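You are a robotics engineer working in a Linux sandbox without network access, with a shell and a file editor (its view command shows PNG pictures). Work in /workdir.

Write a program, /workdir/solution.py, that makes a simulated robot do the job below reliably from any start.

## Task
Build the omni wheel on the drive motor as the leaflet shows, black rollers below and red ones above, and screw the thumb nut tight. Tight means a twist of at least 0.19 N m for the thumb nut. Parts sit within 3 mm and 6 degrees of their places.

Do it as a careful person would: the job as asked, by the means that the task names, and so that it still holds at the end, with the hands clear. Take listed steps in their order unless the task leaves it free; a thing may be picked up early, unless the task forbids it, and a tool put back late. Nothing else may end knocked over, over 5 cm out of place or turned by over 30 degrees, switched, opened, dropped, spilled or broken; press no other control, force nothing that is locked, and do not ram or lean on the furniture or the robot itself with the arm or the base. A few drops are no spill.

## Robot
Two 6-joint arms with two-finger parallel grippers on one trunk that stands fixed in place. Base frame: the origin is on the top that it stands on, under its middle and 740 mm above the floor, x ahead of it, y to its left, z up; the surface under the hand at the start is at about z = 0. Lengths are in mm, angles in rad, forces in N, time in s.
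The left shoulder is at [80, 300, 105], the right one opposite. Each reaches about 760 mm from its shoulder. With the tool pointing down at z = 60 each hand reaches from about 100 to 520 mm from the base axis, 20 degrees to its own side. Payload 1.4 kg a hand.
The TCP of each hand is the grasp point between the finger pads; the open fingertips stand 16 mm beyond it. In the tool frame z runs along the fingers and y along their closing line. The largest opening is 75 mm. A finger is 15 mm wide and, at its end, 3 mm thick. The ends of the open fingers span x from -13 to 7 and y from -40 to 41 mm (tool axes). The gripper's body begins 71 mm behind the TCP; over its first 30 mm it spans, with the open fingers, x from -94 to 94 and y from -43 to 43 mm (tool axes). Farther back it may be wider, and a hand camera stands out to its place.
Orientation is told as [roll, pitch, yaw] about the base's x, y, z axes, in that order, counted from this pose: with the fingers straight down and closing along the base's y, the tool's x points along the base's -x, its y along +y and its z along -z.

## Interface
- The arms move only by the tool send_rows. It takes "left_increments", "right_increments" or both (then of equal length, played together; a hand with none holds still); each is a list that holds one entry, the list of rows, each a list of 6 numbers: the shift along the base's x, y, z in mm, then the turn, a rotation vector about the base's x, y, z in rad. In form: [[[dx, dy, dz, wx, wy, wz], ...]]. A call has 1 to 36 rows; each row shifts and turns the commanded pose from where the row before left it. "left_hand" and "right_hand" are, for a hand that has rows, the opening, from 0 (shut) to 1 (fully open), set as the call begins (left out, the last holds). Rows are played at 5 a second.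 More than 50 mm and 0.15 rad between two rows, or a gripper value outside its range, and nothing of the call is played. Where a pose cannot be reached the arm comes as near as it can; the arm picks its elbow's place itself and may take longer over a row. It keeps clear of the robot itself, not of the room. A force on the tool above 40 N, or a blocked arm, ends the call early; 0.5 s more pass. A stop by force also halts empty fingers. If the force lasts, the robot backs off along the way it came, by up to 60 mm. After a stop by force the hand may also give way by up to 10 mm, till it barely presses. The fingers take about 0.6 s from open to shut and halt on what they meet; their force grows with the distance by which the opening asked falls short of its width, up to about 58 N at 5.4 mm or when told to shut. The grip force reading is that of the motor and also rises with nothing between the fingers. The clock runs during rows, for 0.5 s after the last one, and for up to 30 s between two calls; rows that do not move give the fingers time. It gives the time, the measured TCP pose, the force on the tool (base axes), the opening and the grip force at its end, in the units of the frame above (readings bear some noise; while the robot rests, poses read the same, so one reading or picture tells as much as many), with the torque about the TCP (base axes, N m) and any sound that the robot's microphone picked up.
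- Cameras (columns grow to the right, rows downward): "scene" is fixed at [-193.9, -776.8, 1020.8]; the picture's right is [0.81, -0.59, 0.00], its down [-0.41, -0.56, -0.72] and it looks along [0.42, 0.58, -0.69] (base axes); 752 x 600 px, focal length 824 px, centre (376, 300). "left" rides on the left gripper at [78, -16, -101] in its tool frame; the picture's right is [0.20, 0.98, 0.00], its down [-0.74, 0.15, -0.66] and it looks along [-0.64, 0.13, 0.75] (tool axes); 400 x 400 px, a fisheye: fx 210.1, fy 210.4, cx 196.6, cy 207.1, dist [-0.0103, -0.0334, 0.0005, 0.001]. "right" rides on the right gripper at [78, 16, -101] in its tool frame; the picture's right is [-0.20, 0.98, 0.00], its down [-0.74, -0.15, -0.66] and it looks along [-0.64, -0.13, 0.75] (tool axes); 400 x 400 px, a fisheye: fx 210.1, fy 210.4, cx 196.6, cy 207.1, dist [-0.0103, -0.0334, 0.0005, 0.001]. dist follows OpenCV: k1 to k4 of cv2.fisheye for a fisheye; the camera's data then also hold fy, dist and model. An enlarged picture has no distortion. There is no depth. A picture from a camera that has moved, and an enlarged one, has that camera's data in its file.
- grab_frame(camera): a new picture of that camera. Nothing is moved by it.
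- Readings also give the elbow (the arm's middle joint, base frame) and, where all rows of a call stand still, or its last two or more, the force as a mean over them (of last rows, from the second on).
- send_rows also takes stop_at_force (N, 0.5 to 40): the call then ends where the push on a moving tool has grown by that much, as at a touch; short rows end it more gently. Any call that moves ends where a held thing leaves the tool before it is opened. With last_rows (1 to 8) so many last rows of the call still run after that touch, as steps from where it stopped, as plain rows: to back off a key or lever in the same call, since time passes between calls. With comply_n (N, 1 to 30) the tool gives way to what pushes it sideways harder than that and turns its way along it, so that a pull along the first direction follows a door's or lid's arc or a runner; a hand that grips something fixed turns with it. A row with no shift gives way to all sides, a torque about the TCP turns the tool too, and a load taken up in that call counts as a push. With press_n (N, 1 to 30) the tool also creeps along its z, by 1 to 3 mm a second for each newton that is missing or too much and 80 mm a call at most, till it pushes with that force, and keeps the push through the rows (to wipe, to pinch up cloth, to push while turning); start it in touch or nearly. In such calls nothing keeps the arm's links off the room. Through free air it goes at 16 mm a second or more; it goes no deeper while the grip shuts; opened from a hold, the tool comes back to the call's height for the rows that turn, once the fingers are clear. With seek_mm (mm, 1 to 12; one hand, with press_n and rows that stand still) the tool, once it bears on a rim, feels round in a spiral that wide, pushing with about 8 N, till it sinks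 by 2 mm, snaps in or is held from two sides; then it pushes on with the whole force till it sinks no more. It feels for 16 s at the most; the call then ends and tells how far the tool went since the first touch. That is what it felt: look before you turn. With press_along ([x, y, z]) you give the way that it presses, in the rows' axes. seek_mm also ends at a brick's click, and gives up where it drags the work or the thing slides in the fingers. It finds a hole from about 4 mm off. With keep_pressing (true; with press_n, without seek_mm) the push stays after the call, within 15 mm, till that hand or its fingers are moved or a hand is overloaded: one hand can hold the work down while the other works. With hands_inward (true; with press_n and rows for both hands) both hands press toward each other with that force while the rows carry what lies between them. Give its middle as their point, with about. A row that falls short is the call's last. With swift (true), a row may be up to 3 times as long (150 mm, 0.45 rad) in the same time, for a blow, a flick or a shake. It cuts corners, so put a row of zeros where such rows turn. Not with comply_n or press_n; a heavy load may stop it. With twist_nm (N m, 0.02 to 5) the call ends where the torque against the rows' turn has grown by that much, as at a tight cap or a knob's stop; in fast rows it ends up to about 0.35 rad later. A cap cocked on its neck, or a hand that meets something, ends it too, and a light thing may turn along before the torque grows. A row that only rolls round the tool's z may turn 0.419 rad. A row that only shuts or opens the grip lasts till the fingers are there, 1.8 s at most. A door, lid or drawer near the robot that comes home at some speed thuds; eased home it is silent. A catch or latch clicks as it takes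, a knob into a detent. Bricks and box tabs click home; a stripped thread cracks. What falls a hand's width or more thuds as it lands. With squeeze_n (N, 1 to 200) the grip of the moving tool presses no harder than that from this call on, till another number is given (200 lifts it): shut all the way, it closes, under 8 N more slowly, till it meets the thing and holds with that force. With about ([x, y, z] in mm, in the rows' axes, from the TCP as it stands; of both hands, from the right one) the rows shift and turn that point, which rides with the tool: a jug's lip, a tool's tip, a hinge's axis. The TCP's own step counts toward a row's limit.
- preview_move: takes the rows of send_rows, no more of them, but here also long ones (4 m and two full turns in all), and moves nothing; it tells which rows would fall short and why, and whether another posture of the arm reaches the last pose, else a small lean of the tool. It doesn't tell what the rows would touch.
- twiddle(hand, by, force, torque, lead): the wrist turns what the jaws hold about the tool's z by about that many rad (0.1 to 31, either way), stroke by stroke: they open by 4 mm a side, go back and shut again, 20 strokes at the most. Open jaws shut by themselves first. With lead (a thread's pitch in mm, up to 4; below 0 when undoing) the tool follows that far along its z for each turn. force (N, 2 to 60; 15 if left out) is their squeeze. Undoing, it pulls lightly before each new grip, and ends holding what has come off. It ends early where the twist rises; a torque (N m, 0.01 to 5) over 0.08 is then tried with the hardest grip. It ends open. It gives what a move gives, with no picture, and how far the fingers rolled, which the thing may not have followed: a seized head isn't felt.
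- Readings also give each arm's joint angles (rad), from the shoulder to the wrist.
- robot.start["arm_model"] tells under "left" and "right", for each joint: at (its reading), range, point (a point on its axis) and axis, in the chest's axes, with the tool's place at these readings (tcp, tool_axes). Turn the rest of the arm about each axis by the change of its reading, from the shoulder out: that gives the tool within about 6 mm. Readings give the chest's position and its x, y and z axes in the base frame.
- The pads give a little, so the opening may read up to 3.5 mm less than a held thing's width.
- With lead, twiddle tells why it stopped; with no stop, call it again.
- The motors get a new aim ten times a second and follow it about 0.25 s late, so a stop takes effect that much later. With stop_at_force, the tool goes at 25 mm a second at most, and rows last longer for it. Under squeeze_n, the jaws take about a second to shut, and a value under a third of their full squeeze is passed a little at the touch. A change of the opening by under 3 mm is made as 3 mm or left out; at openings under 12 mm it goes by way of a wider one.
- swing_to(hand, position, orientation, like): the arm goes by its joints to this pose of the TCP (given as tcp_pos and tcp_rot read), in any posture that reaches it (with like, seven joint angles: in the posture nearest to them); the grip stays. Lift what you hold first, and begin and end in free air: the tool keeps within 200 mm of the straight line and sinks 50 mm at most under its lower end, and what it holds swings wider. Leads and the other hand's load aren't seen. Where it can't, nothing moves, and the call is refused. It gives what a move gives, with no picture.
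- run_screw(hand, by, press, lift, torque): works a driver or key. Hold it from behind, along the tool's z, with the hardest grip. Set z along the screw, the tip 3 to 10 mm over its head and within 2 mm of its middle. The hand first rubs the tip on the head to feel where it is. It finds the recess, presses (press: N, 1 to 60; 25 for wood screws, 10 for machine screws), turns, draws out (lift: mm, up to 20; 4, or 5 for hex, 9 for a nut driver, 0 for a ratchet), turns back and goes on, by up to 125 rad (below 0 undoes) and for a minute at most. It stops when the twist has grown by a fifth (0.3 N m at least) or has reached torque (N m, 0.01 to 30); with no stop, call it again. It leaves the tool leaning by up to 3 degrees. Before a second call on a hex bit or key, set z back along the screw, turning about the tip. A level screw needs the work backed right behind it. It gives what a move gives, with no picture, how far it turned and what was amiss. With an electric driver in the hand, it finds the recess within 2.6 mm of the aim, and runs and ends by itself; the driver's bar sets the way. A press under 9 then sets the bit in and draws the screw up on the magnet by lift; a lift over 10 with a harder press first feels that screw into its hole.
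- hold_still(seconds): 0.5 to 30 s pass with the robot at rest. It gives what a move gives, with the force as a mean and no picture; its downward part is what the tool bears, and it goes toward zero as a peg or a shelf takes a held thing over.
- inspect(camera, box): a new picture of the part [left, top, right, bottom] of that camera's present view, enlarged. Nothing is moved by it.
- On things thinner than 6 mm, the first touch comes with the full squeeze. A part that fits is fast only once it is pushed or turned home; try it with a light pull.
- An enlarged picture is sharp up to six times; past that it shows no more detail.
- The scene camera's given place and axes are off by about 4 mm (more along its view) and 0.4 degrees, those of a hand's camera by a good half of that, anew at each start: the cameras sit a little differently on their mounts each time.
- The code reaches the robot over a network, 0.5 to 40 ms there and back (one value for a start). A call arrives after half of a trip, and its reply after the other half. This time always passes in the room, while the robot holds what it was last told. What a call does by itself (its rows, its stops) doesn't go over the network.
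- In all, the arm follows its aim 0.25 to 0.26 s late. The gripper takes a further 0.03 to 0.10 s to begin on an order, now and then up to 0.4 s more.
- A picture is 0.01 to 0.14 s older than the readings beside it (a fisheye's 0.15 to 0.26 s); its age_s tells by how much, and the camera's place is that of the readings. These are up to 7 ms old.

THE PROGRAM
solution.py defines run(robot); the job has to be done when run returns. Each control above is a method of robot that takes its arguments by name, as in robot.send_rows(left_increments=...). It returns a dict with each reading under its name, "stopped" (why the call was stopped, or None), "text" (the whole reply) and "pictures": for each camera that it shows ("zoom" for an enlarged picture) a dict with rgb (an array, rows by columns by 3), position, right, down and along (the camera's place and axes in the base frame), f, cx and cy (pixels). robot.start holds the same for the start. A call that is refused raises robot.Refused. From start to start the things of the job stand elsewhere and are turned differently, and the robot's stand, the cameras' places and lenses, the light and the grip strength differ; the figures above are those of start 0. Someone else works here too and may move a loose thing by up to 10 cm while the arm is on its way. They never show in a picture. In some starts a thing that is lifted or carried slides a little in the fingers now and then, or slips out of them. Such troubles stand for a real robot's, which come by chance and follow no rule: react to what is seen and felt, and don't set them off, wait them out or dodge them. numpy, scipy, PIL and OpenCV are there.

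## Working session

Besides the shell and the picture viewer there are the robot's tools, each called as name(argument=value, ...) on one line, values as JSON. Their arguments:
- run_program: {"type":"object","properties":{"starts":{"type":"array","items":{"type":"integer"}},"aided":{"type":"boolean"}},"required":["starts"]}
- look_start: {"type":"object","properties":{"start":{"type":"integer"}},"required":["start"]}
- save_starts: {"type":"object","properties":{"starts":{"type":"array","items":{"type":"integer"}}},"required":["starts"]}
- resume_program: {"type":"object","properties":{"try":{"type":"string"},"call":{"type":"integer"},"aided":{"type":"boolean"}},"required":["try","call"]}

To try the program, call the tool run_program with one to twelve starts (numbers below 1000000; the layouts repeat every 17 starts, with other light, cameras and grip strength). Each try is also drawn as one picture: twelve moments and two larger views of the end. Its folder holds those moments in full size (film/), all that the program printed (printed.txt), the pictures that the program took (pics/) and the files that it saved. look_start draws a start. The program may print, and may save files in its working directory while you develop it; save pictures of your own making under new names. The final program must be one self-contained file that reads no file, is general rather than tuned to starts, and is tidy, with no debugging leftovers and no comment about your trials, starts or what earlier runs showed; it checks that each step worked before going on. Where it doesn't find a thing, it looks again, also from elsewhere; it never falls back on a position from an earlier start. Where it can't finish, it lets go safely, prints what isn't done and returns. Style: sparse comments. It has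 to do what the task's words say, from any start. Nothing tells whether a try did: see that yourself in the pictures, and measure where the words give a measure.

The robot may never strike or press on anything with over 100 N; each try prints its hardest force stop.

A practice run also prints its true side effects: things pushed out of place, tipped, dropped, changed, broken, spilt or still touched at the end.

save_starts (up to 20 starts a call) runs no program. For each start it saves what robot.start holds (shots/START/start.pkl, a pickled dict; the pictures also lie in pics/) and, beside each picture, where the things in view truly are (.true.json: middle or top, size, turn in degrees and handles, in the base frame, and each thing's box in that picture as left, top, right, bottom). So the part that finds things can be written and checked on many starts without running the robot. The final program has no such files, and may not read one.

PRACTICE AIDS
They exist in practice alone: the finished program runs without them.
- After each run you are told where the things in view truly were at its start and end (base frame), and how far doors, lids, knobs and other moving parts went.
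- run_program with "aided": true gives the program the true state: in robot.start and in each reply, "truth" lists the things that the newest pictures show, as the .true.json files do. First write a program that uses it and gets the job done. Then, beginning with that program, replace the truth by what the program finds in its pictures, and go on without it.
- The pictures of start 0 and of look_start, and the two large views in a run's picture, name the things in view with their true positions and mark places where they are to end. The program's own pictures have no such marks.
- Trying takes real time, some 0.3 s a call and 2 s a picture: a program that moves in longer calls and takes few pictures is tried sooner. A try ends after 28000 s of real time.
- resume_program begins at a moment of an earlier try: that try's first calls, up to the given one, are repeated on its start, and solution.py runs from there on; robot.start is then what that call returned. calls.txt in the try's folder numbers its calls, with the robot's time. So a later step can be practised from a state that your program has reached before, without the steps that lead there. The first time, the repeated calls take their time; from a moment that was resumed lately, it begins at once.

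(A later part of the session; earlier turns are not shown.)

run_program(starts=[135,136,139,140,142,143,146,148,149,151,163,168])

```text
start 135: the program ran to its end; ended at 1003 s after 728 calls; force stops 0; side effects: none; picture: runs/026_start135/film.png
truly, at the start (base frame, mm): drive motor middle [348.0, 52.0, 72.0], turned 153.0 degrees; white star plate middle [186.0, 137.0, 6.0], turned -90.0 degrees; blue star plate middle [205.0, 422.0, 23.0], turned -33.0 degrees; yellow star plate middle [442.0, 227.0, 18.0], turned -83.0 degrees; black roller middle [280.0, -142.0, 22.0], turned -77.0 degrees; black roller middle [349.0, -218.0, 22.0], turned -77.0 degrees; black roller middle [378.0, -120.0, 22.0], turned -77.0 degrees; black roller middle [446.0, -196.0, 22.0], turned -77.0 degrees; red roller middle [300.0, -229.0, 22.0], turned -77.0 degrees; red roller middle [329.0, -131.0, 22.0], turned -77.0 degrees; red roller middle [398.0, -207.0, 22.0], turned -77.0 degrees; red roller middle [426.0, -108.0, 22.0], turned -77.0 degrees; thumb nut middle [577.0, -188.0, 8.0], turned -140.0 degrees; round block middle [442.0, 227.0, 7.0], turned -83.0 degrees; round block middle [310.0, 240.0, 7.0], turned -90.0 degrees; roller rack middle [364.0, -169.0, 13.0], turned -77.0 degrees
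truly, at the end (base frame, mm): drive motor middle [348.0, 52.0, 72.0], turned 153.0 degrees; white star plate middle [348.0, 52.0, 86.0], turned -118.0 degrees; blue star plate middle [347.0, 52.0, 106.0], turned 152.0 degrees; yellow star plate middle [348.0, 52.0, 124.0], turned -118.0 degrees; black roller middle [388.0, 31.0, 89.0], turned -118.0 degrees; black roller middle [369.0, 93.0, 89.0], turned -29.0 degrees; black roller middle [327.0, 11.0, 89.0], turned -28.0 degrees; black roller middle [307.0, 74.0, 89.0], turned 62.0 degrees; red roller middle [391.0, 65.0, 117.0], turned -73.0 degrees; red roller middle [361.0, 8.0, 117.0], turned -163.0 degrees; red roller middle [334.0, 95.0, 117.0], turned 17.0 degrees; red roller middle [304.0, 38.0, 117.0], turned -73.0 degrees; thumb nut middle [348.0, 52.0, 135.0], turned -89.0 degrees; round block middle [250.0, 391.0, 7.0], turned -97.0 degrees; round block middle [310.0, 240.0, 7.0], turned -90.0 degrees; roller rack middle [365.0, -169.0, 13.0], turned -78.0 degrees
The wheel is built and the nut is tight.

start 136: the program ran to its end; ended at 1018 s after 723 calls; force stops 0; side effects: none; picture: runs/026_start136/film.png
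truly, at the start (base frame, mm): drive motor middle [306.0, -49.0, 72.0], turned -79.0 degrees; white star plate middle [257.0, 181.0, 20.0], turned -108.0 degrees; blue star plate middle [344.0, 416.0, 14.0], turned -60.0 degrees; yellow star plate middle [432.0, 213.0, 18.0], turned -110.0 degrees; black roller middle [356.0, -203.0, 22.0], turned -117.0 degrees; black roller middle [359.0, -306.0, 22.0], turned -117.0 degrees; black roller middle [445.0, -249.0, 22.0], turned -117.0 degrees; black roller middle [448.0, -352.0, 22.0], turned -117.0 degrees; red roller middle [315.0, -283.0, 22.0], turned -117.0 degrees; red roller middle [400.0, -226.0, 22.0], turned -117.0 degrees; red roller middle [403.0, -329.0, 22.0], turned -117.0 degrees; red roller middle [489.0, -272.0, 22.0], turned -117.0 degrees; thumb nut middle [477.0, 35.0, 8.0], turned -148.0 degrees; roller rack middle [402.0, -278.0, 13.0], turned -117.0 degrees; round block middle [397.0, 352.0, 7.0], turned -115.0 degrees; round block middle [432.0, 213.0, 7.0], turned -110.0 degrees
truly, at the end (base frame, mm): drive motor middle [306.0, -50.0, 72.0], turned -79.0 degrees; white star plate middle [306.0, -50.0, 86.0], turned -80.0 degrees; blue star plate middle [306.0, -49.0, 106.0], turned -170.0 degrees; yellow star plate middle [306.0, -50.0, 124.0], turned -170.0 degrees; black roller middle [314.0, -95.0, 89.0], turned -169.0 degrees; black roller middle [261.0, -58.0, 89.0], turned -80.0 degrees; black roller middle [351.0, -42.0, 89.0], turned -79.0 degrees; red roller middle [343.0, -76.0, 117.0], turned -124.0 degrees; red roller middle [333.0, -12.0, 117.0], turned 146.0 degrees; red roller middle [268.0, -24.0, 117.0], turned -125.0 degrees; red roller middle [280.0, -87.0,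 117.0], turned 146.0 degrees; thumb nut middle [306.0, -50.0, 135.0], turned -112.0 degrees; round block middle [397.0, 352.0, 7.0], turned -115.0 degrees; round block middle [276.0, 196.0, 7.0], turned -117.0 degrees; roller rack middle [402.0, -278.0, 13.0], turned -117.0 degrees; round block middle [432.0, 213.0, 7.0], turned -110.0 degrees
Setback: the white lies elsewhere
Setback: the motor lies elsewhere
Setback: the motor lies elsewhere
Setback: the motor lies elsewhere
The wheel is built and the nut is tight.

start 139: the program ran to its end; ended at 1056 s after 708 calls; force stops 0; side effects: none; picture: runs/026_start139/film.png
truly, at the start (base frame, mm): drive motor middle [304.0, -117.0, 72.0], turned 18.0 degrees; white star plate middle [299.0, 98.0, 15.0], turned 91.0 degrees; blue star plate middle [344.0, 333.0, 21.0], turned 33.0 degrees; yellow star plate middle [445.0, 77.0, 18.0], turned -97.0 degrees; black roller middle [173.0, -302.0, 22.0], turned -74.0 degrees; black roller middle [246.0, -374.0, 22.0], turned -74.0 degrees; black roller middle [269.0, -274.0, 22.0], turned -74.0 degrees; black roller middle [342.0, -346.0, 22.0], turned -74.0 degrees; red roller middle [198.0, -388.0, 22.0], turned -74.0 degrees; red roller middle [221.0, -288.0, 22.0], turned -74.0 degrees; red roller middle [294.0, -360.0, 22.0], turned -74.0 degrees; red roller middle [317.0, -260.0, 22.0], turned -74.0 degrees; thumb nut middle [550.0, -341.0, 8.0], turned -131.0 degrees; round block middle [402.0, 281.0, 7.0], turned -104.0 degrees; roller rack middle [258.0, -324.0, 13.0], turned -74.0 degrees; round block middle [330.0, 145.0, 7.0], turned -94.0 degrees
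truly, at the end (base frame, mm): drive motor middle [304.0, -117.0, 72.0], turned 18.0 degrees; white star plate middle [304.0, -117.0, 86.0], turned 18.0 degrees; blue star plate middle [304.0, -117.0, 106.0], turned -72.0 degrees; yellow star plate middle [304.0, -117.0, 124.0], turned -72.0 degrees; black roller middle [317.0, -161.0, 89.0], turned 18.0 degrees; black roller middle [289.0, -73.0, 89.0], turned 18.0 degrees; black roller middle [260.0, -131.0, 89.0], turned -72.0 degrees; black roller middle [347.0, -102.0, 89.0], turned -72.0 degrees; red roller middle [262.0, -96.0, 117.0], turned 63.0 degrees; red roller middle [283.0, -158.0, 117.0], turned -27.0 degrees; red roller middle [325.0, -77.0, 117.0], turned -27.0 degrees; red roller middle [344.0, -138.0, 117.0], turned -117.0 degrees; thumb nut middle [304.0, -117.0, 135.0], turned -73.0 degrees; roller rack middle [257.0, -325.0, 13.0], turned -74.0 degrees; round block middle [402.0, 281.0, 7.0], turned -104.0 degrees; round block middle [330.0, 146.0, 7.0], turned -94.0 degrees
Setback: the black lies too near the arm for this hold
Setback: the black lies too near the arm for this hold
Setback: the black needs another hold
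Setback: the nut lies elsewhere
The wheel is built and the nut is tight.

start 140: the program ran to its end; ended at 1069 s after 709 calls; force stops 0; side effects: none; picture: runs/026_start140/film.png
truly, at the start (base frame, mm): drive motor middle [318.0, 1.0, 72.0], turned 115.0 degrees; white star plate middle [183.0, -111.0, 6.0], turned 69.0 degrees; blue star plate middle [-150.0, 103.0, 24.0], turned 131.0 degrees; yellow star plate middle [173.0, 175.0, 18.0], turned -59.0 degrees; black roller middle [332.0, -287.0, 22.0], turned -20.0 degrees; black roller middle [434.0, -270.0, 22.0], turned -20.0 degrees; black roller middle [366.0, -193.0, 22.0], turned -20.0 degrees; black roller middle [468.0, -176.0, 22.0], turned -20.0 degrees; red roller middle [417.0, -317.0, 22.0], turned -20.0 degrees; red roller middle [349.0, -240.0, 22.0], turned -20.0 degrees; red roller middle [451.0, -223.0, 22.0], turned -20.0 degrees; red roller middle [383.0, -146.0, 22.0], turned -20.0 degrees; thumb nut middle [471.0, -55.0, 8.0], turned 11.0 degrees; wheel leaflet middle [404.0, 284.0, 133.0], turned -44.0 degrees; roller rack middle [400.0, -231.0, 13.0], turned -20.0 degrees; round block middle [173.0, 175.0, 7.0], turned -59.0 degrees
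truly, at the end (base frame, mm): drive motor middle [318.0, 1.0, 72.0], turned 115.0 degrees; white star plate middle [318.0, 1.0, 86.0], turned 25.0 degrees; blue star plate middle [318.0, 1.0, 106.0], turned -155.0 degrees; yellow star plate middle [318.0, 1.0, 124.0], turned -65.0 degrees; black roller middle [337.0, -41.0, 89.0], turned 25.0 degrees; black roller middle [359.0, 20.0, 89.0], turned 115.0 degrees; black roller middle [277.0, -19.0, 89.0], turned 115.0 degrees; black roller middle [298.0, 43.0, 89.0], turned 25.0 degrees; red roller middle [334.0, 44.0, 117.0], turned -20.0 degrees; red roller middle [361.0, -15.0, 117.0], turned 70.0 degrees; red roller middle [275.0, 17.0, 117.0], turned 70.0 degrees; red roller middle [302.0, -42.0, 117.0], turned -20.0 degrees; thumb nut middle [318.0, 1.0, 135.0], turned 93.0 degrees; wheel leaflet middle [404.0, 284.0, 133.0], turned -44.0 degrees; round block middle [173.0, 176.0, 7.0], turned -59.0 degrees; roller rack middle [400.0, -232.0, 13.0], turned -20.0 degrees
Setback: the motor lies elsewhere
Setback: the blue lies elsewhere
Setback: the motor lies elsewhere
The wheel is built and the nut is tight.

start 142: the program ran to its end; ended at 986 s after 680 calls; force stops 0; side effects: none; picture: runs/026_start142/film.png
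truly, at the start (base frame, mm): drive motor middle [348.0, 47.0, 72.0], turned -4.0 degrees; white star plate middle [179.0, 155.0, 6.0], turned -174.0 degrees; blue star plate middle [454.0, 469.0, 14.0], turned -84.0 degrees; yellow star plate middle [433.0, 202.0, 18.0], turned -72.0 degrees; black roller middle [243.0, -96.0, 22.0], turned -93.0 degrees; black roller middle [288.0, -188.0, 22.0], turned -93.0 degrees; black roller middle [343.0, -101.0, 22.0], turned -93.0 degrees; black roller middle [388.0, -193.0, 22.0], turned -93.0 degrees; red roller middle [238.0, -186.0, 22.0], turned -93.0 degrees; red roller middle [293.0, -98.0, 22.0], turned -93.0 degrees; red roller middle [338.0, -191.0, 22.0], turned -93.0 degrees; red roller middle [393.0, -103.0, 22.0], turned -93.0 degrees; thumb nut middle [489.0, -21.0, 8.0], turned -109.0 degrees; round block middle [433.0, 202.0, 7.0], turned -72.0 degrees; round block middle [310.0, 240.0, 7.0], turned -90.0 degrees; round block middle [367.0, 417.0, 7.0], turned -73.0 degrees
truly, at the end (base frame, mm): drive motor middle [348.0, 47.0, 72.0], turned -4.0 degrees; white star plate middle [347.0, 47.0, 86.0], turned 176.0 degrees; blue star plate middle [348.0, 47.0, 106.0], turned 176.0 degrees; yellow star plate middle [348.0, 47.0, 124.0], turned -4.0 degrees; black roller middle [394.0, 44.0, 89.0], turned -94.0 degrees; black roller middle [344.0, 1.0, 89.0], turned -4.0 degrees; black roller middle [302.0, 51.0, 89.0], turned -94.0 degrees; black roller middle [350.0, 93.0, 89.0], turned -5.0 degrees; red roller middle [383.0, 76.0, 117.0], turned -49.0 degrees; red roller middle [313.0, 18.0, 117.0], turned -49.0 degrees; red roller middle [379.0, 12.0, 117.0], turned -139.0 degrees; red roller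 middle [318.0, 82.0, 117.0], turned -139.0 degrees; thumb nut middle [348.0, 47.0, 135.0], turned -6.0 degrees; round block middle [367.0, 417.0, 7.0], turned -73.0 degrees; round block middle [310.0, 240.0, 7.0], turned -90.0 degrees; roller rack middle [317.0, -145.0, 13.0], turned -93.0 degrees
The wheel is built and the nut is tight.

start 143: the program ran to its end; ended at 1003 s after 710 calls; force stops 0; side effects: none; picture: runs/026_start143/film.png
truly, at the start (base frame, mm): drive motor middle [322.0, 116.0, 72.0], turned 7.0 degrees; white star plate middle [399.0, 451.0, 6.0], turned 131.0 degrees; blue star plate middle [200.0, 374.0, 14.0], turned -81.0 degrees; yellow star plate middle [464.0, 264.0, 18.0], turned -93.0 degrees; black roller middle [310.0, -141.0, 22.0], turned -117.0 degrees; black roller middle [314.0, -244.0, 22.0], turned -117.0 degrees; black roller middle [400.0, -186.0, 22.0], turned -117.0 degrees; black roller middle [404.0, -289.0, 22.0], turned -117.0 degrees; red roller middle [270.0, -221.0, 22.0], turned -117.0 degrees; red roller middle [355.0, -163.0, 22.0], turned -117.0 degrees; red roller middle [359.0, -266.0, 22.0], turned -117.0 degrees; red roller middle [444.0, -208.0, 22.0], turned -117.0 degrees; thumb nut middle [467.0, 36.0, 8.0], turned -155.0 degrees; round block middle [464.0, 264.0, 7.0], turned -93.0 degrees; roller rack middle [357.0, -215.0, 13.0], turned -117.0 degrees; round block middle [300.0, 390.0, 7.0], turned -90.0 degrees
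truly, at the end (base frame, mm): drive motor middle [322.0, 116.0, 72.0], turned 7.0 degrees; white star plate middle [322.0, 116.0, 86.0], turned -173.0 degrees; blue star plate middle [322.0, 116.0, 106.0], turned -83.0 degrees; yellow star plate middle [322.0, 116.0, 124.0], turned -82.0 degrees; black roller middle [367.0, 122.0, 89.0], turned -83.0 degrees; black roller middle [317.0, 161.0, 89.0], turned 7.0 degrees; black roller middle [327.0, 70.0, 89.0], turned -173.0 degrees; black roller middle [276.0, 110.0, 89.0], turned -83.0 degrees; red roller middle [350.0, 151.0, 117.0], turned -38.0 degrees; red roller middle [358.0, 87.0, 117.0], turned 52.0 degrees; red roller middle [286.0, 144.0, 117.0], turned -128.0 degrees; red roller middle [294.0, 80.0, 117.0], turned -38.0 degrees; thumb nut middle [322.0, 116.0, 135.0], turned -30.0 degrees; round block middle [300.0, 390.0, 7.0], turned -90.0 degrees; round block middle [260.0, 240.0, 7.0], turned -90.0 degrees; roller rack middle [356.0, -215.0, 13.0], turned -117.0 degrees
Setback: the white lies elsewhere
The wheel is built and the nut is tight.

start 146: the program ran to its end; ended at 1037 s after 736 calls; force stops 0; side effects: none; picture: runs/026_start146/film.png
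truly, at the start (base frame, mm): drive motor middle [481.0, 47.0, 72.0], turned 103.0 degrees; white star plate middle [413.0, -182.0, 6.0], turned -49.0 degrees; blue star plate middle [694.0, 124.0, 14.0], turned 43.0 degrees; yellow star plate middle [666.0, -149.0, 18.0], turned -172.0 degrees; black roller middle [231.0, -28.0, 22.0], turned -166.0 degrees; black roller middle [155.0, -99.0, 22.0], turned -166.0 degrees; black roller middle [255.0, -125.0, 22.0], turned -166.0 degrees; black roller middle [180.0, -196.0, 22.0], turned -166.0 degrees; red roller middle [143.0, -50.0, 22.0], turned -166.0 degrees; red roller middle [243.0, -77.0, 22.0], turned -166.0 degrees; red roller middle [167.0, -147.0, 22.0], turned -166.0 degrees; red roller middle [267.0, -174.0, 22.0], turned -166.0 degrees; thumb nut middle [536.0, -201.0, 8.0], turned -72.0 degrees; wheel leaflet middle [439.0, -389.0, 133.0], turned 179.0 degrees; roller rack middle [205.0, -112.0, 13.0], turned -166.0 degrees; round block middle [666.0, -149.0, 7.0], turned -172.0 degrees
truly, at the end (base frame, mm): drive motor middle [481.0, 47.0, 72.0], turned 103.0 degrees; white star plate middle [481.0, 47.0, 86.0], turned 13.0 degrees; blue star plate middle [481.0, 48.0, 106.0], turned 13.0 degrees; yellow star plate middle [481.0, 47.0, 124.0], turned -168.0 degrees; black roller middle [470.0, 92.0, 89.0], turned 13.0 degrees; black roller middle [526.0, 57.0, 89.0], turned -78.0 degrees; black roller middle [490.0, 2.0, 89.0], turned -167.0 degrees; black roller middle [436.0, 37.0, 89.0], turned -77.0 degrees; red roller middle [506.0, 86.0, 117.0], turned -32.0 degrees; red roller middle [519.0, 23.0, 117.0], turned -122.0 degrees; red roller middle [456.0, 8.0, 117.0], turned -32.0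 degrees; red roller middle [441.0, 72.0, 117.0], turned 58.0 degrees; thumb nut middle [481.0, 47.0, 135.0], turned 16.0 degrees; wheel leaflet middle [439.0, -389.0, 133.0], turned 179.0 degrees; roller rack middle [204.0, -110.0, 13.0], turned -166.0 degrees
The wheel is built and the nut is tight.

start 148: the program ran to its end; ended at 996 s after 664 calls; force stops 0; side effects: none; picture: runs/026_start148/film.png
truly, at the start (base frame, mm): drive motor middle [346.0, -3.0, 72.0], turned 58.0 degrees; white star plate middle [330.0, 167.0, 19.0], turned -92.0 degrees; blue star plate middle [306.0, 385.0, 24.0], turned -6.0 degrees; yellow star plate middle [470.0, 249.0, 18.0], turned -97.0 degrees; black roller middle [316.0, -188.0, 22.0], turned -107.0 degrees; black roller middle [337.0, -289.0, 22.0], turned -107.0 degrees; black roller middle [411.0, -217.0, 22.0], turned -107.0 degrees; black roller middle [433.0, -318.0, 22.0], turned -107.0 degrees; red roller middle [290.0, -274.0, 22.0], turned -107.0 degrees; red roller middle [364.0, -203.0, 22.0], turned -107.0 degrees; red roller middle [385.0, -303.0, 22.0], turned -107.0 degrees; red roller middle [459.0, -232.0, 22.0], turned -107.0 degrees; thumb nut middle [497.0, 109.0, 8.0], turned 38.0 degrees; roller rack middle [375.0, -253.0, 13.0], turned -107.0 degrees; round block middle [470.0, 249.0, 7.0], turned -97.0 degrees; round block middle [341.0, 198.0, 7.0], turned -82.0 degrees
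truly, at the end (base frame, mm): drive motor middle [346.0, -3.0, 72.0], turned 58.0 degrees; white star plate middle [346.0, -3.0, 86.0], turned -32.0 degrees; blue star plate middle [346.0, -3.0, 106.0], turned -123.0 degrees; yellow star plate middle [346.0, -3.0, 124.0], turned 147.0 degrees; black roller middle [385.0, -27.0, 89.0], turned -122.0 degrees; black roller middle [307.0, 21.0, 89.0], turned 57.0 degrees; black roller middle [322.0, -42.0, 89.0], turned -33.0 degrees; black roller middle [371.0, 36.0, 89.0], turned 148.0 degrees; red roller middle [336.0, 42.0, 117.0], turned -168.0 degrees; red roller middle [356.0, -48.0, 117.0], turned -168.0 degrees; red roller middle [391.0, 7.0, 117.0], turned -78.0 degrees; red roller middle [301.0, -13.0, 117.0], turned -78.0 degrees; thumb nut middle [346.0, -3.0, 135.0], turned 118.0 degrees; round block middle [259.0, 367.0, 7.0], turned -124.0 degrees; roller rack middle [376.0, -253.0, 13.0], turned -108.0 degrees; round block middle [342.0, 199.0, 7.0], turned -81.0 degrees
The wheel is built and the nut is tight.

start 149: the program ran to its end; ended at 1085 s after 716 calls; force stops 0; side effects: none; picture: runs/026_start149/film.png
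truly, at the start (base frame, mm): drive motor middle [273.0, -50.0, 72.0], turned 90.0 degrees; white star plate middle [189.0, 310.0, 6.0], turned -174.0 degrees; blue star plate middle [455.0, 383.0, 23.0], turned -82.0 degrees; yellow star plate middle [368.0, 198.0, 18.0], turned -91.0 degrees; black roller middle [259.0, -200.0, 22.0], turned -111.0 degrees; black roller middle [274.0, -302.0, 22.0], turned -111.0 degrees; black roller middle [352.0, -236.0, 22.0], turned -111.0 degrees; black roller middle [367.0, -337.0, 22.0], turned -111.0 degrees; red roller middle [227.0, -284.0, 22.0], turned -111.0 degrees; red roller middle [306.0, -218.0, 22.0], turned -111.0 degrees; red roller middle [320.0, -320.0, 22.0], turned -111.0 degrees; red roller middle [399.0, -253.0, 22.0], turned -111.0 degrees; thumb nut middle [411.0, -108.0, 8.0], turned -144.0 degrees; round block middle [410.0, 343.0, 7.0], turned -79.0 degrees; round block middle [368.0, 198.0, 7.0], turned -91.0 degrees; roller rack middle [313.0, -269.0, 13.0], turned -111.0 degrees
truly, at the end (base frame, mm): drive motor middle [273.0, -50.0, 72.0], turned 90.0 degrees; white star plate middle [273.0, -50.0, 86.0], turned 89.0 degrees; blue star plate middle [273.0, -50.0, 106.0], turned 179.0 degrees; yellow star plate middle [273.0, -50.0, 124.0], turned 179.0 degrees; black roller middle [319.0, -51.0, 89.0], turned -91.0 degrees; black roller middle [227.0, -49.0, 89.0], turned 89.0 degrees; black roller middle [272.0, -96.0, 89.0], turned 179.0 degrees; black roller middle [274.0, -4.0, 89.0], turned -1.0 degrees; red roller middle [239.0, -82.0, 117.0], turned -46.0 degrees; red roller middle [241.0, -17.0, 117.0], turned -136.0 degrees; red roller middle [306.0, -19.0, 117.0], turned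 134.0 degrees; red roller middle [304.0, -83.0, 117.0], turned -136.0 degrees; thumb nut middle [273.0, -50.0, 135.0], turned -64.0 degrees; roller rack middle [315.0, -269.0, 13.0], turned -111.0 degrees; round block middle [410.0, 343.0, 7.0], turned -79.0 degrees; round block middle [260.0, 190.0, 7.0], turned -90.0 degrees
Setback: the white lies elsewhere
Setback: the white lies elsewhere
The wheel is built and the nut is tight.

start 151: the program ran to its end; ended at 1190 s after 794 calls; force stops 0; side effects: none; picture: runs/026_start151/film.png
truly, at the start (base frame, mm): drive motor middle [456.0, -13.0, 72.0], turned 49.0 degrees; white star plate middle [143.0, 29.0, 6.0], turned -11.0 degrees; blue star plate middle [420.0, 429.0, 23.0], turned 174.0 degrees; yellow star plate middle [452.0, 205.0, 18.0], turned -81.0 degrees; black roller middle [392.0, -170.0, 22.0], turned -97.0 degrees; black roller middle [431.0, -266.0, 22.0], turned -97.0 degrees; black roller middle [492.0, -182.0, 22.0], turned -97.0 degrees; black roller middle [531.0, -278.0, 22.0], turned -97.0 degrees; red roller middle [382.0, -260.0, 22.0], turned -97.0 degrees; red roller middle [442.0, -176.0, 22.0], turned -97.0 degrees; red roller middle [481.0, -272.0, 22.0], turned -97.0 degrees; red roller middle [541.0, -188.0, 22.0], turned -97.0 degrees; thumb nut middle [278.0, 35.0, 8.0], turned -143.0 degrees; round block middle [310.0, 240.0, 7.0], turned -90.0 degrees; round block middle [452.0, 205.0, 7.0], turned -81.0 degrees; roller rack middle [462.0, -224.0, 13.0], turned -97.0 degrees
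truly, at the end (base frame, mm): drive motor middle [456.0, -13.0, 72.0], turned 49.0 degrees; white star plate middle [456.0, -14.0, 86.0], turned -41.0 degrees; blue star plate middle [456.0, -13.0, 106.0], turned 138.0 degrees; yellow star plate middle [456.0, -13.0, 124.0], turned 138.0 degrees; black roller middle [486.0, 22.0, 89.0], turned -41.0 degrees; black roller middle [491.0, -45.0, 89.0], turned 49.0 degrees; black roller middle [421.0, 17.0, 89.0], turned -131.0 degrees; black roller middle [426.0, -47.0, 89.0], turned 139.0 degrees; red roller middle [502.0, -11.0, 117.0], turned -87.0 degrees; red roller middle [459.0, -59.0, 117.0], turned -177.0 degrees; red roller middle [454.0, 33.0, 117.0], turned -177.0 degrees; red roller middle [410.0, -17.0, 117.0], turned -87.0 degrees; thumb nut middle [456.0, -13.0, 135.0], turned -49.0 degrees; round block middle [365.0, 427.0, 7.0], turned -99.0 degrees; round block middle [310.0, 240.0, 7.0], turned -90.0 degrees; round block middle [452.0, 205.0, 7.0], turned -81.0 degrees
Setback: the motor lies elsewhere
The wheel is built and the nut is tight.

start 163: the program ran to its end; ended at 1383 s after 948 calls; force stops 0; side effects: none; picture: runs/026_start163/film.png
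truly, at the start (base frame, mm): drive motor middle [481.0, 47.0, 72.0], turned 103.0 degrees; white star plate middle [413.0, -182.0, 6.0], turned -49.0 degrees; blue star plate middle [694.0, 124.0, 14.0], turned 43.0 degrees; yellow star plate middle [666.0, -149.0, 18.0], turned -172.0 degrees; black roller middle [231.0, -28.0, 22.0], turned -166.0 degrees; black roller middle [155.0, -99.0, 22.0], turned -166.0 degrees; black roller middle [255.0, -125.0, 22.0], turned -166.0 degrees; black roller middle [180.0, -196.0, 22.0], turned -166.0 degrees; red roller middle [143.0, -50.0, 22.0], turned -166.0 degrees; red roller middle [243.0, -77.0, 22.0], turned -166.0 degrees; red roller middle [167.0, -147.0, 22.0], turned -166.0 degrees; red roller middle [267.0, -174.0, 22.0], turned -166.0 degrees; thumb nut middle [536.0, -201.0, 8.0], turned -72.0 degrees; wheel leaflet middle [439.0, -389.0, 133.0], turned 179.0 degrees; roller rack middle [205.0, -112.0, 13.0], turned -166.0 degrees; round block middle [666.0, -149.0, 7.0], turned -172.0 degrees
truly, at the end (base frame, mm): drive motor middle [481.0, 47.0, 72.0], turned 103.0 degrees; white star plate middle [481.0, 47.0, 86.0], turned 13.0 degrees; blue star plate middle [480.0, 47.0, 106.0], turned 13.0 degrees; yellow star plate middle [481.0, 47.0, 124.0], turned -167.0 degrees; black roller middle [470.0, 91.0, 89.0], turned 13.0 degrees; black roller middle [525.0, 57.0, 89.0], turned -77.0 degrees; black roller middle [490.0, 2.0, 89.0], turned -167.0 degrees; black roller middle [436.0, 37.0, 89.0], turned -77.0 degrees; red roller middle [505.0, 85.0, 117.0], turned -32.0 degrees; red roller middle [519.0, 22.0, 117.0], turned -122.0 degrees; red roller middle [456.0, 8.0, 117.0], turned -32.0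 degrees; red roller middle [442.0, 71.0, 117.0], turned 58.0 degrees; thumb nut middle [481.0, 47.0, 135.0], turned 4.0 degrees; wheel leaflet middle [439.0, -389.0, 133.0], turned 179.0 degrees; roller rack middle [205.0, -111.0, 13.0], turned -166.0 degrees
Setback: the white lies elsewhere
Setback: the white needs another hold
Setback: the white does not get over its seat
Setback: the hand does not get to the nut
Setback: the hand does not get to the nut
Setback: the hand does not get to the nut
Setback: the hand does not get to the nut
Setback: the hand does not get to the nut
The wheel is built and the nut is tight.

start 168: the program ran to its end; ended at 1247 s after 844 calls; force stops 0; side effects: none; picture: runs/026_start168/film.png
truly, at the start (base frame, mm): drive motor middle [456.0, -13.0, 72.0], turned 49.0 degrees; white star plate middle [143.0, 29.0, 6.0], turned -11.0 degrees; blue star plate middle [420.0, 429.0, 23.0], turned 174.0 degrees; yellow star plate middle [452.0, 205.0, 18.0], turned -81.0 degrees; black roller middle [392.0, -170.0, 22.0], turned -97.0 degrees; black roller middle [431.0, -266.0, 22.0], turned -97.0 degrees; black roller middle [492.0, -182.0, 22.0], turned -97.0 degrees; black roller middle [531.0, -278.0, 22.0], turned -97.0 degrees; red roller middle [382.0, -260.0, 22.0], turned -97.0 degrees; red roller middle [442.0, -176.0, 22.0], turned -97.0 degrees; red roller middle [481.0, -272.0, 22.0], turned -97.0 degrees; red roller middle [541.0, -188.0, 22.0], turned -97.0 degrees; thumb nut middle [278.0, 35.0, 8.0], turned -143.0 degrees; round block middle [310.0, 240.0, 7.0], turned -90.0 degrees; round block middle [452.0, 205.0, 7.0], turned -81.0 degrees; roller rack middle [462.0, -224.0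, 13.0], turned -97.0 degrees
truly, at the end (base frame, mm): drive motor middle [456.0, -13.0, 72.0], turned 49.0 degrees; white star plate middle [456.0, -14.0, 86.0], turned 48.0 degrees; blue star plate middle [456.0, -13.0, 106.0], turned 138.0 degrees; yellow star plate middle [456.0, -13.0, 124.0], turned 138.0 degrees; black roller middle [487.0, 21.0, 89.0], turned -42.0 degrees; black roller middle [491.0, -44.0, 89.0], turned 48.0 degrees; black roller middle [422.0, 17.0, 89.0], turned -132.0 degrees; black roller middle [425.0, -47.0, 89.0], turned 138.0 degrees; red roller middle [502.0, -11.0, 117.0], turned -87.0 degrees; red roller middle [458.0, -59.0, 117.0], turned -177.0 degrees; red roller middle [454.0, 32.0, 117.0], turned -177.0 degrees; red roller middle [410.0, -15.0, 117.0], turned -87.0 degrees; thumb nut middle [456.0, -13.0, 135.0], turned -61.0 degrees; round block middle [365.0, 428.0, 7.0], turned -98.0 degrees; round block middle [310.0, 240.0, 7.0], turned -90.0 degrees; roller rack middle [459.0, -239.0, 13.0], turned -94.0 degrees
Setback: the white lies elsewhere
Setback: the black is out of sight
Setback: the black is out of sight
Setback: the black is out of sight
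Setback: the blue lies elsewhere
Setback: the motor lies elsewhere
The wheel is built and the nut is tight.
```

```bash
cd /workdir; grep -n "SETBACK\|^ADD\|^PLAN" runs/026_start163/log.txt | head -60; echo; grep -n "SETBACK\|^ADD\|^PLAN" runs/026_start168/log.txt | head -50
```

```text
57:ADD white call 18 t 25.60 cpu 13.23
58:PLAN white 3.42 left pitch 35.00 [-6.2  0.  23. ] [ 0.  0. 80.]
73:SETBACK the white lies elsewhere
75:ADD white call 23 t 46.20 cpu 18.03
76:PLAN white 3.50 right pitch 20.00 [-4.2  0.  22.7] False
106:SETBACK the white needs another hold
108:ADD white call 42 t 88.50 cpu 23.83
109:PLAN white 4.85 left pitch 25.00 [-5.2  0.  22.5] [ 0.  0. 80.]
218:SETBACK the white does not get over its seat
259:ADD white call 96 t 94.90 cpu 62.43
263:PLAN white 6.10 right pitch 45.00 [-6.9  0.  22. ] [ 0.  0. 80.]
395:ADD black call 153 t 284.70 cpu 100.44
396:PLAN black 4.57 left pitch 40.00 [-3.   0.   6.4] [  0.6 -46.   88.5]
487:ADD black call 200 t 350.40 cpu 111.26
488:PLAN black 1.87 right pitch 25.00 [-6.   0.   8.2] [-46.   -0.6  88.5]
548:ADD black call 237 t 397.60 cpu 118.72
549:PLAN black 1.15 left pitch 15.00 [-4.5  0.   9.1] [46.   0.2 88.5]
606:ADD black call 272 t 450.90 cpu 126.20
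607:PLAN black 0.63 left pitch 20.00 [-5.3  0.   8.7] [-0.3 46.  88.5]
666:ADD blue call 306 t 495.00 cpu 133.74
667:PLAN blue 8.53 left pitch 50.00 [-5.4 -5.4 37.3] [ 0.  0. 92.]
737:ADD red call 349 t 543.10 cpu 140.65
738:PLAN red 4.77 right pitch 45.00 [-8.5  0.   5.7] [-31.9 -33.1 116.5]
800:ADD red call 387 t 593.00 cpu 150.28
801:PLAN red 1.72 left pitch 25.00 [-6.   0.   8.2] [ 33.2 -31.8 116.5]
868:ADD red call 428 t 651.40 cpu 159.59
869:PLAN red 0.96 left pitch 25.00 [-6.   0.   8.2] [-33.3  31.8 116.5]
925:ADD red call 462 t 696.10 cpu 166.66
926:PLAN red 0.67 left pitch 0.00 [-2.  0. 10.] [ 31.9  33.1 116.5]
972:ADD yellow call 490 t 739.60 cpu 173.10
973:PLAN yellow 10.75 right pitch 50.00 [-5.4 -5.4 16.3] [  0.   0. 120.]
1046:ADD nut call 535 t 792.80 cpu 181.94
1047:PLAN nut 5.11 right pitch 50.00 [-5.9  0.  21.1] [  0.   0. 127.]
1089:SETBACK the hand does not get to the nut
1097:ADD nut call 556 t 744.90 cpu 187.14
1098:PLAN nut 8.05 right pitch 50.00 [-5.9  0.  21.1] [  0.   0. 127.]
1140:SETBACK the hand does not get to the nut
1148:ADD nut call 577 t 744.90 cpu 192.22
1149:PLAN nut 6.59 right pitch 50.00 [-5.9  0.  21.1] [  0.   0. 127.]
1191:SETBACK the hand does not get to the nut
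1199:ADD nut call 598 t 744.90 cpu 195.67
1200:PLAN nut 8.43 right pitch 50.00 [-5.9  0.  21.1] [  0.   0. 127.]
1242:SETBACK the hand does not get to the nut
1250:ADD nut call 619 t 744.90 cpu 199.82
1251:PLAN nut 10.98 right pitch 50.00 [-5.9  0.  21.1] [  0.   0. 127.]
1293:SETBACK the hand does not get to the nut
1301:ADD nut call 640 t 744.90 cpu 203.25
1302:PLAN nut 13.46 right pitch 40.00 [-5.6  0.  22.3] [  0.   0. 127.]

62:ADD white call 21 t 36.10 cpu 16.09
63:PLAN white 1.05 left pitch 30.00 [-5.8  0.  23.4] [ 0.  0. 80.]
78:SETBACK the white lies elsewhere
80:ADD white call 26 t 51.10 cpu 21.44
81:PLAN white 2.46 left pitch 35.00 [-6.2  0.  23. ] [ 0.  0. 80.]
134:ADD black call 60 t 91.60 cpu 28.21
135:PLAN black 14.64 left pitch 50.00 [-8.9  0.   4.9] [46.  -1.2 88.5]
163:SETBACK the black is out of sight
206:ADD black call 78 t 140.40 cpu 50.04
207:PLAN black 16.75 left pitch 50.00 [-8.9  0.   4.9] [46.  -1.2 88.5]
235:SETBACK the black is out of sight
278:ADD black call 96 t 188.80 cpu 69.98
279:PLAN black 19.11 left pitch 50.00 [-8.9  0.   4.9] [46.  -1.2 88.5]
307:SETBACK the black is out of sight
350:ADD black call 114 t 234.70 cpu 87.14
351:PLAN black 17.85 left pitch 25.00 [-1.   0.   8.2] [46.  -1.2 88.5]
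439:ADD black call 161 t 295.70 cpu 106.46
440:PLAN black 1.66 right pitch 25.00 [-6.   0.   8.2] [ -0.9 -46.   88.5]
514:ADD black call 202 t 352.20 cpu 117.71
515:PLAN black 0.35 right pitch 20.00 [-5.3  0.   8.7] [ 1.2 46.  88.5]
577:ADD black call 238 t 394.20 cpu 123.67
578:PLAN black 0.20 right pitch 15.00 [-4.5  0.   9.1] [-46.    1.   88.5]
643:ADD blue call 274 t 443.60 cpu 132.78
644:PLAN blue 3.96 left pitch 40.00 [-4.7 -4.7 38.5] [ 0.  0. 92.]
660:SETBACK the blue lies elsewhere
662:ADD blue call 280 t 466.70 cpu 142.27
663:PLAN blue 5.39 left pitch 40.00 [-4.7 -4.7 38.5] [ 0.  0. 92.]
727:ADD red call 319 t 511.90 cpu 150.03
728:PLAN red 8.38 right pitch 40.00 [-3.   0.   6.4] [ 30.5 -34.4 116.5]
750:SETBACK the motor lies elsewhere
752:ADD red call 335 t 551.30 cpu 159.71
782:ADD red call 353 t 572.90 cpu 163.23
783:PLAN red 8.57 right pitch 40.00 [-3.   0.   6.4] [ 30.5 -34.4 116.5]
853:ADD red call 394 t 625.10 cpu 174.29
854:PLAN red 0.37 right pitch 20.00 [-5.3  0.   8.7] [-34.2 -30.8 116.5]
908:ADD red call 427 t 667.90 cpu 182.13
909:PLAN red 0.36 right pitch 15.00 [-4.5  0.   9.1] [-31.   34.  116.5]
976:ADD yellow call 466 t 713.60 cpu 190.24
977:PLAN yellow 3.17 left pitch 35.00 [-4.4 -4.4 18. ] [  0.   0. 120.]
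1041:ADD nut call 506 t 774.80 cpu 199.12
1042:PLAN nut 3.11 right pitch 30.00 [-5.1  0.  23.2] [  0.   0. 127.]
```

View /workdir/runs/026_start136/film.png

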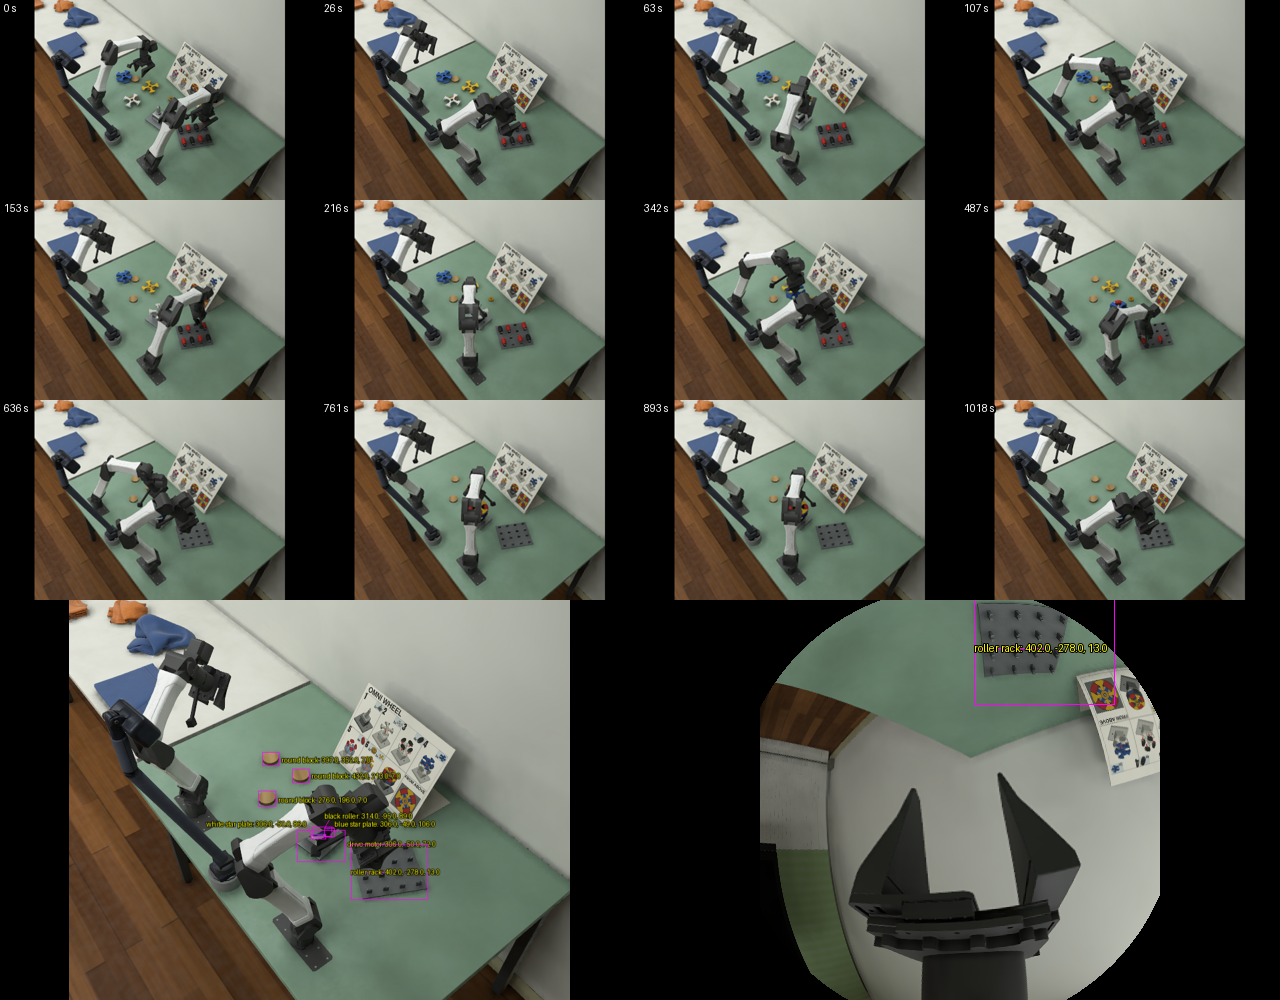

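```bash
cd /workdir; grep "LIES black" runs/026_start136/log.txt; echo; sed -n 1046,1100p runs/026_start163/log.txt | cut -c1-230
```

```text
LIES black [-0.3  0.2  0.2  0.1 -0.   0.1] 0.91 z 88.72 yaw 102.12
LIES black [-0.  -0.1 -0.1 -0.  -0.2  0.1] 0.86 z 88.39 yaw 102.77
LIES black [-0.   0.2 -0.  -0.   0.  -0. ] 0.90 z 88.47 yaw 103.17
LIES black [-0.2  0.3 -0.2 -0.  -0.3  0.4] 0.91 z 88.29 yaw 102.44

ADD nut call 535 t 792.80 cpu 181.94
PLAN nut 5.11 right pitch 50.00 [-5.9  0.  21.1] [  0.   0. 127.]
  mv right 32 0.00 54 [296.5, 277.6, 1912.2, 102.2, 1801.3, 198.2] [-0.0, 64.2, 419.8, -484.0, -0.0, -0.0] [2.0, 5.7, 1.1, -0.3, -12.7, -4.6] [0.0, 2.9, 6.5, 2.9, 2.1, -1.1] [10.7, 29.1, 14.4, 20.0, 17.8, 11.7]
  fit [305] nut s 0.91 n 106 d [ 0.6 -0.2 -0.3 -0.1 -0.2 -1.1]
  fit [305] nut s 0.90 n 104 d [ 0.2  0.  -0.1  0.1 -0.1 -1.1]
spot nut 0.90 104 [ 12.4 -14.7  -0.1  -2.   -1.7  -2.8]
  fit [306] nut s 0.64 n 144 d [-4.   0.9  2.   0.3  0.4  0.2]
  fit [306] nut s 0.64 n 144 d [-0.1  0.   0.   0.   0.  -0.1]
  fit [306] nut s 0.64 n 144 d [-0.   0.   0.  -0.   0.   0.2]
  fit [306] nut s 0.63 n 150 d [ 0.   0.  -0.   0.   0.   0.6]
pick 20 [  9.  -15.9 -30.   -1.9  -1.8  -0.8]
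  mv right 15.00 0.00 None [270.5, 342.4, 1986.4, -59.7, 1804.7, 153.3] [-14.0, 31.9, 34.2, -81.0, 7.8, -20.2] [-1.7, 4.8, -12.0, -1.4, -4.3, 2.3] [0.0, 5.2, 7.0, 2.7, 2.0, -1.1] [10.7, 28.0, 14.2, 19.9, 17.8, 11.7]
  fit [307] nut s 0.73 n 142 d [-1.6  0.7 -0.3  0.1  0.9  0.1]
pick 0 [ -4.9  -0.3 -22.6  -0.2   1.3  -0. ]
  mv right 15.00 0.00 None [270.8, 383.8, 2009.3, -108.2, 1801.1, 158.9] [2.1, 36.6, 34.9, -47.1, 0.7, 3.4] [0.1, 2.5, -2.2, -1.6, 1.8, -1.4] [0.0, 7.1, 2.2, 2.2, 1.0, -0.7] [10.2, 27.0, 16.6, 19.7, 18.9, 12.4]
  fit [308] nut s 0.54 n 113 d [ 3.7  0.  -1.3 -0.7  0.7  0.2]
  fit [308] nut s 0.60 n 93 d [ 0.6  0.2  0.  -0.2  0.1  3.3]
  fit [308] nut s 0.57 n 94 d [ 0.2 -0.  -0.   0.1 -0.   1.6]
  fit [308] nut s 0.57 n 86 d [-0.3 -0.2  0.  -0.2  0.3  0. ]
pick 0 [ 3.1  0.4 -1.2 -0.6  0.8 -0. ]
  mv right 30.00 0.00 None [270.9, 394.5, 2007.1, -126.8, 1805.0, 155.0] [0.0, 8.2, 0.0, -17.0, 2.1, -2.5] [-1.9, -6.1, 0.4, -1.5, 1.2, 0.2] [0.0, 8.1, 1.3, 1.6, 1.1, -1.0] [10.2, 26.5, 17.1, 19.4, 18.8, 12.8]
  fit [309] nut s 0.53 n 97 d [ 3.7 -0.5 -1.   0.8  0.6 -0. ]
  fit [309] nut s 0.63 n 76 d [ 1.  -0.7 -0.1  0.1 -0.   0.6]
  fit [309] nut s 0.64 n 78 d [ 0.5 -0.1 -0.1  0.4  0.   1. ]
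  fit [309] nut s 0.65 n 76 d [ 0.3 -0.  -0.   0.1 -0.  -0. ]
pick 0 [-2.4  4.9 -3.3  1.3  6.3  0. ]
  mv right 15.00 0.00 None [264.2, 423.5, 1895.6, 55.1, 1768.3, 189.1] [-4.8, 35.1, -111.9, 183.5, -38.0, 33.9] [1.0, -2.8, 4.4, -1.8, -1.7, 4.9] [0.0, 5.7, 1.3, 1.0, 1.4, -0.9] [10.2, 27.7, 17.1, 19.0, 18.5, 12.9]
  fit [310] nut s 0.28 n 126 d [ 1.8 -0.5 -0.8  0.5  0.2 -0. ]
  fit [310] nut s 0.59 n 75 d [ 0.3 -0.5 -0.  -0.1  0.1  0.7]
  fit [310] nut s 0.63 n 72 d [-1.1 -0.2  0.2  0.9 -0.   3.2]
  fit [310] nut s 0.60 n 73 d [-0.7  0.3  0.1  0.6 -0.  -0.1]
pick 0 [ 1.8 -8.5 -1.4  1.4  5.  -0.1]
  mv right 15.00 0.00 None [227.1, 458.2, 1801.4, 193.7, 1708.7, 196.8] [-38.1, 37.5, -98.6, 140.4, -57.8, 2.8] [-0.5, 0.8, -2.8, 4.8, -3.0, 1.0] [0.0, 4.6, 3.1, 0.2, 1.0, -0.2] [10.5, 28.3, 17.9, 19.4, 18.1, 11.4]
  fit [311] nut s 0.30 n 135 d [ 2.1  1.8 -0.8 -1.  -1.   0.2]
  fit [311] nut s 0.58 n 73 d [ 1.2  0.  -0.3  0.3 -0.1 -1.5]
  fit [311] nut s 0.59 n 72 d [-0.7  0.1  0.1  0.4 -0.   2.7]
  fit [311] nut s 0.58 n 69 d [ 0.5 -0.1 -0.1  0.  -0.1 -0.1]
pick 0 [ 4.8  9.2 -3.2 -2.1  5.7  0.5]
  mv right 15.00 0.00 None [248.5, 551.0, 1622.0, 388.2, 1724.3, 201.7] [22.0, 92.0, -176.6, 189.7, 18.5, 3.9] [0.1, -5.3, 3.5, -5.4, 0.9, 2.1] [0.0, 4.9, 2.0, 2.1, 0.3, -0.0] [10.3, 28.1, 17.4, 18.5, 17.3, 11.1]
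  fit [312] nut s 0.28 n 125 d [ 0.1 -1.3 -1.2 -0.5  1.3  0.1]
  fit [312] nut s 0.59 n 47 d [ 0.4 -0.1  0.2 -0.6 -0.8  1.8]
  fit [312] nut s 0.49 n 64 d [ 0.5 -0.6 -0.4 -0.3  1.1  0.5]
  fit [312] nut s 0.60 n 62 d [ 0.5 -0.5 -0.2 -0.6  0.2  0.2]
SETBACK the hand does not get to the nut
  mv right 10 0.00 None [247.5, 497.7, 1512.9, 543.4, 1725.1, 203.7] [0.0, -21.0, -59.9, 80.9, 0.0, 0.0] [-0.2, 2.9, -2.4, 2.3, -1.3, -0.6] [0.0, 2.8, 3.4, -0.0, 0.5, 0.3] [10.3, 29.2, 18.1, 19.5, 17.1, 10.4]
  mv right 32 0.00 None [-436.0, -457.5, 1413.3, 1485.8, 1571.0, 0.3] [-719.3, -214.3, -38.7, 131.2, -170.7, -232.7] [-11.0, -10.3, -7.4, 3.8, -12.4, -10.8] [0.0, 3.9, 2.4, 0.9, 0.5, 0.3] [10.3, 29.8, 17.6, 19.1, 17.1, 10.4]
  fit [314] nut s 0.89 n 152 d [-0.2  0.2  0.3  0.   0.1 -0.3]
  fit [314] nut s 0.89 n 152 d [-0.1  0.1  0.1  0.   0.1 -0. ]
search scene nut rough [ 530. -190.] merit 0.89 152 at [ 530.7 -189.1   -0.1] -> [ 530.7 -189.1    0. ] -0.79 0.44
doubts {'white': 0.0, 'black': 0.0, 'blue': 0.0, 'red': 0.0, 'yellow': 0.0, 'nut': -0.31, 'motor': 0.0}
SURVEY 1s motor [488.3  49. ] 102.42 ('leaflet', array([ 451., -385.,    0.]), -179) ('nut', array([ 531., -189.,    0.]), -1)
ADD nut call 556 t 744.90 cpu 187.14
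PLAN nut 8.05 right pitch 50.00 [-5.9  0.  21.1] [  0.   0. 127.]
  mv right 32 0.00 54 [298.6, 278.3, 1911.0, 104.2, 1808.4, 204.6] [-84.0, 766.2, 163.9, -945.6, -62.6, -58.2] [4.6, 6.8, 1.8, 8.9, 4.6, 9.3] [0.0, -0.2, -0.5, 2.4, -2.6, -1.3] [7.0, 27.7, 16.1, 18.3, 14.0, 7.2]
  fit [315] nut s 0.91 n 110 d [-0.1 -0.   0.1 -0.2  0.1 -0.1]
```

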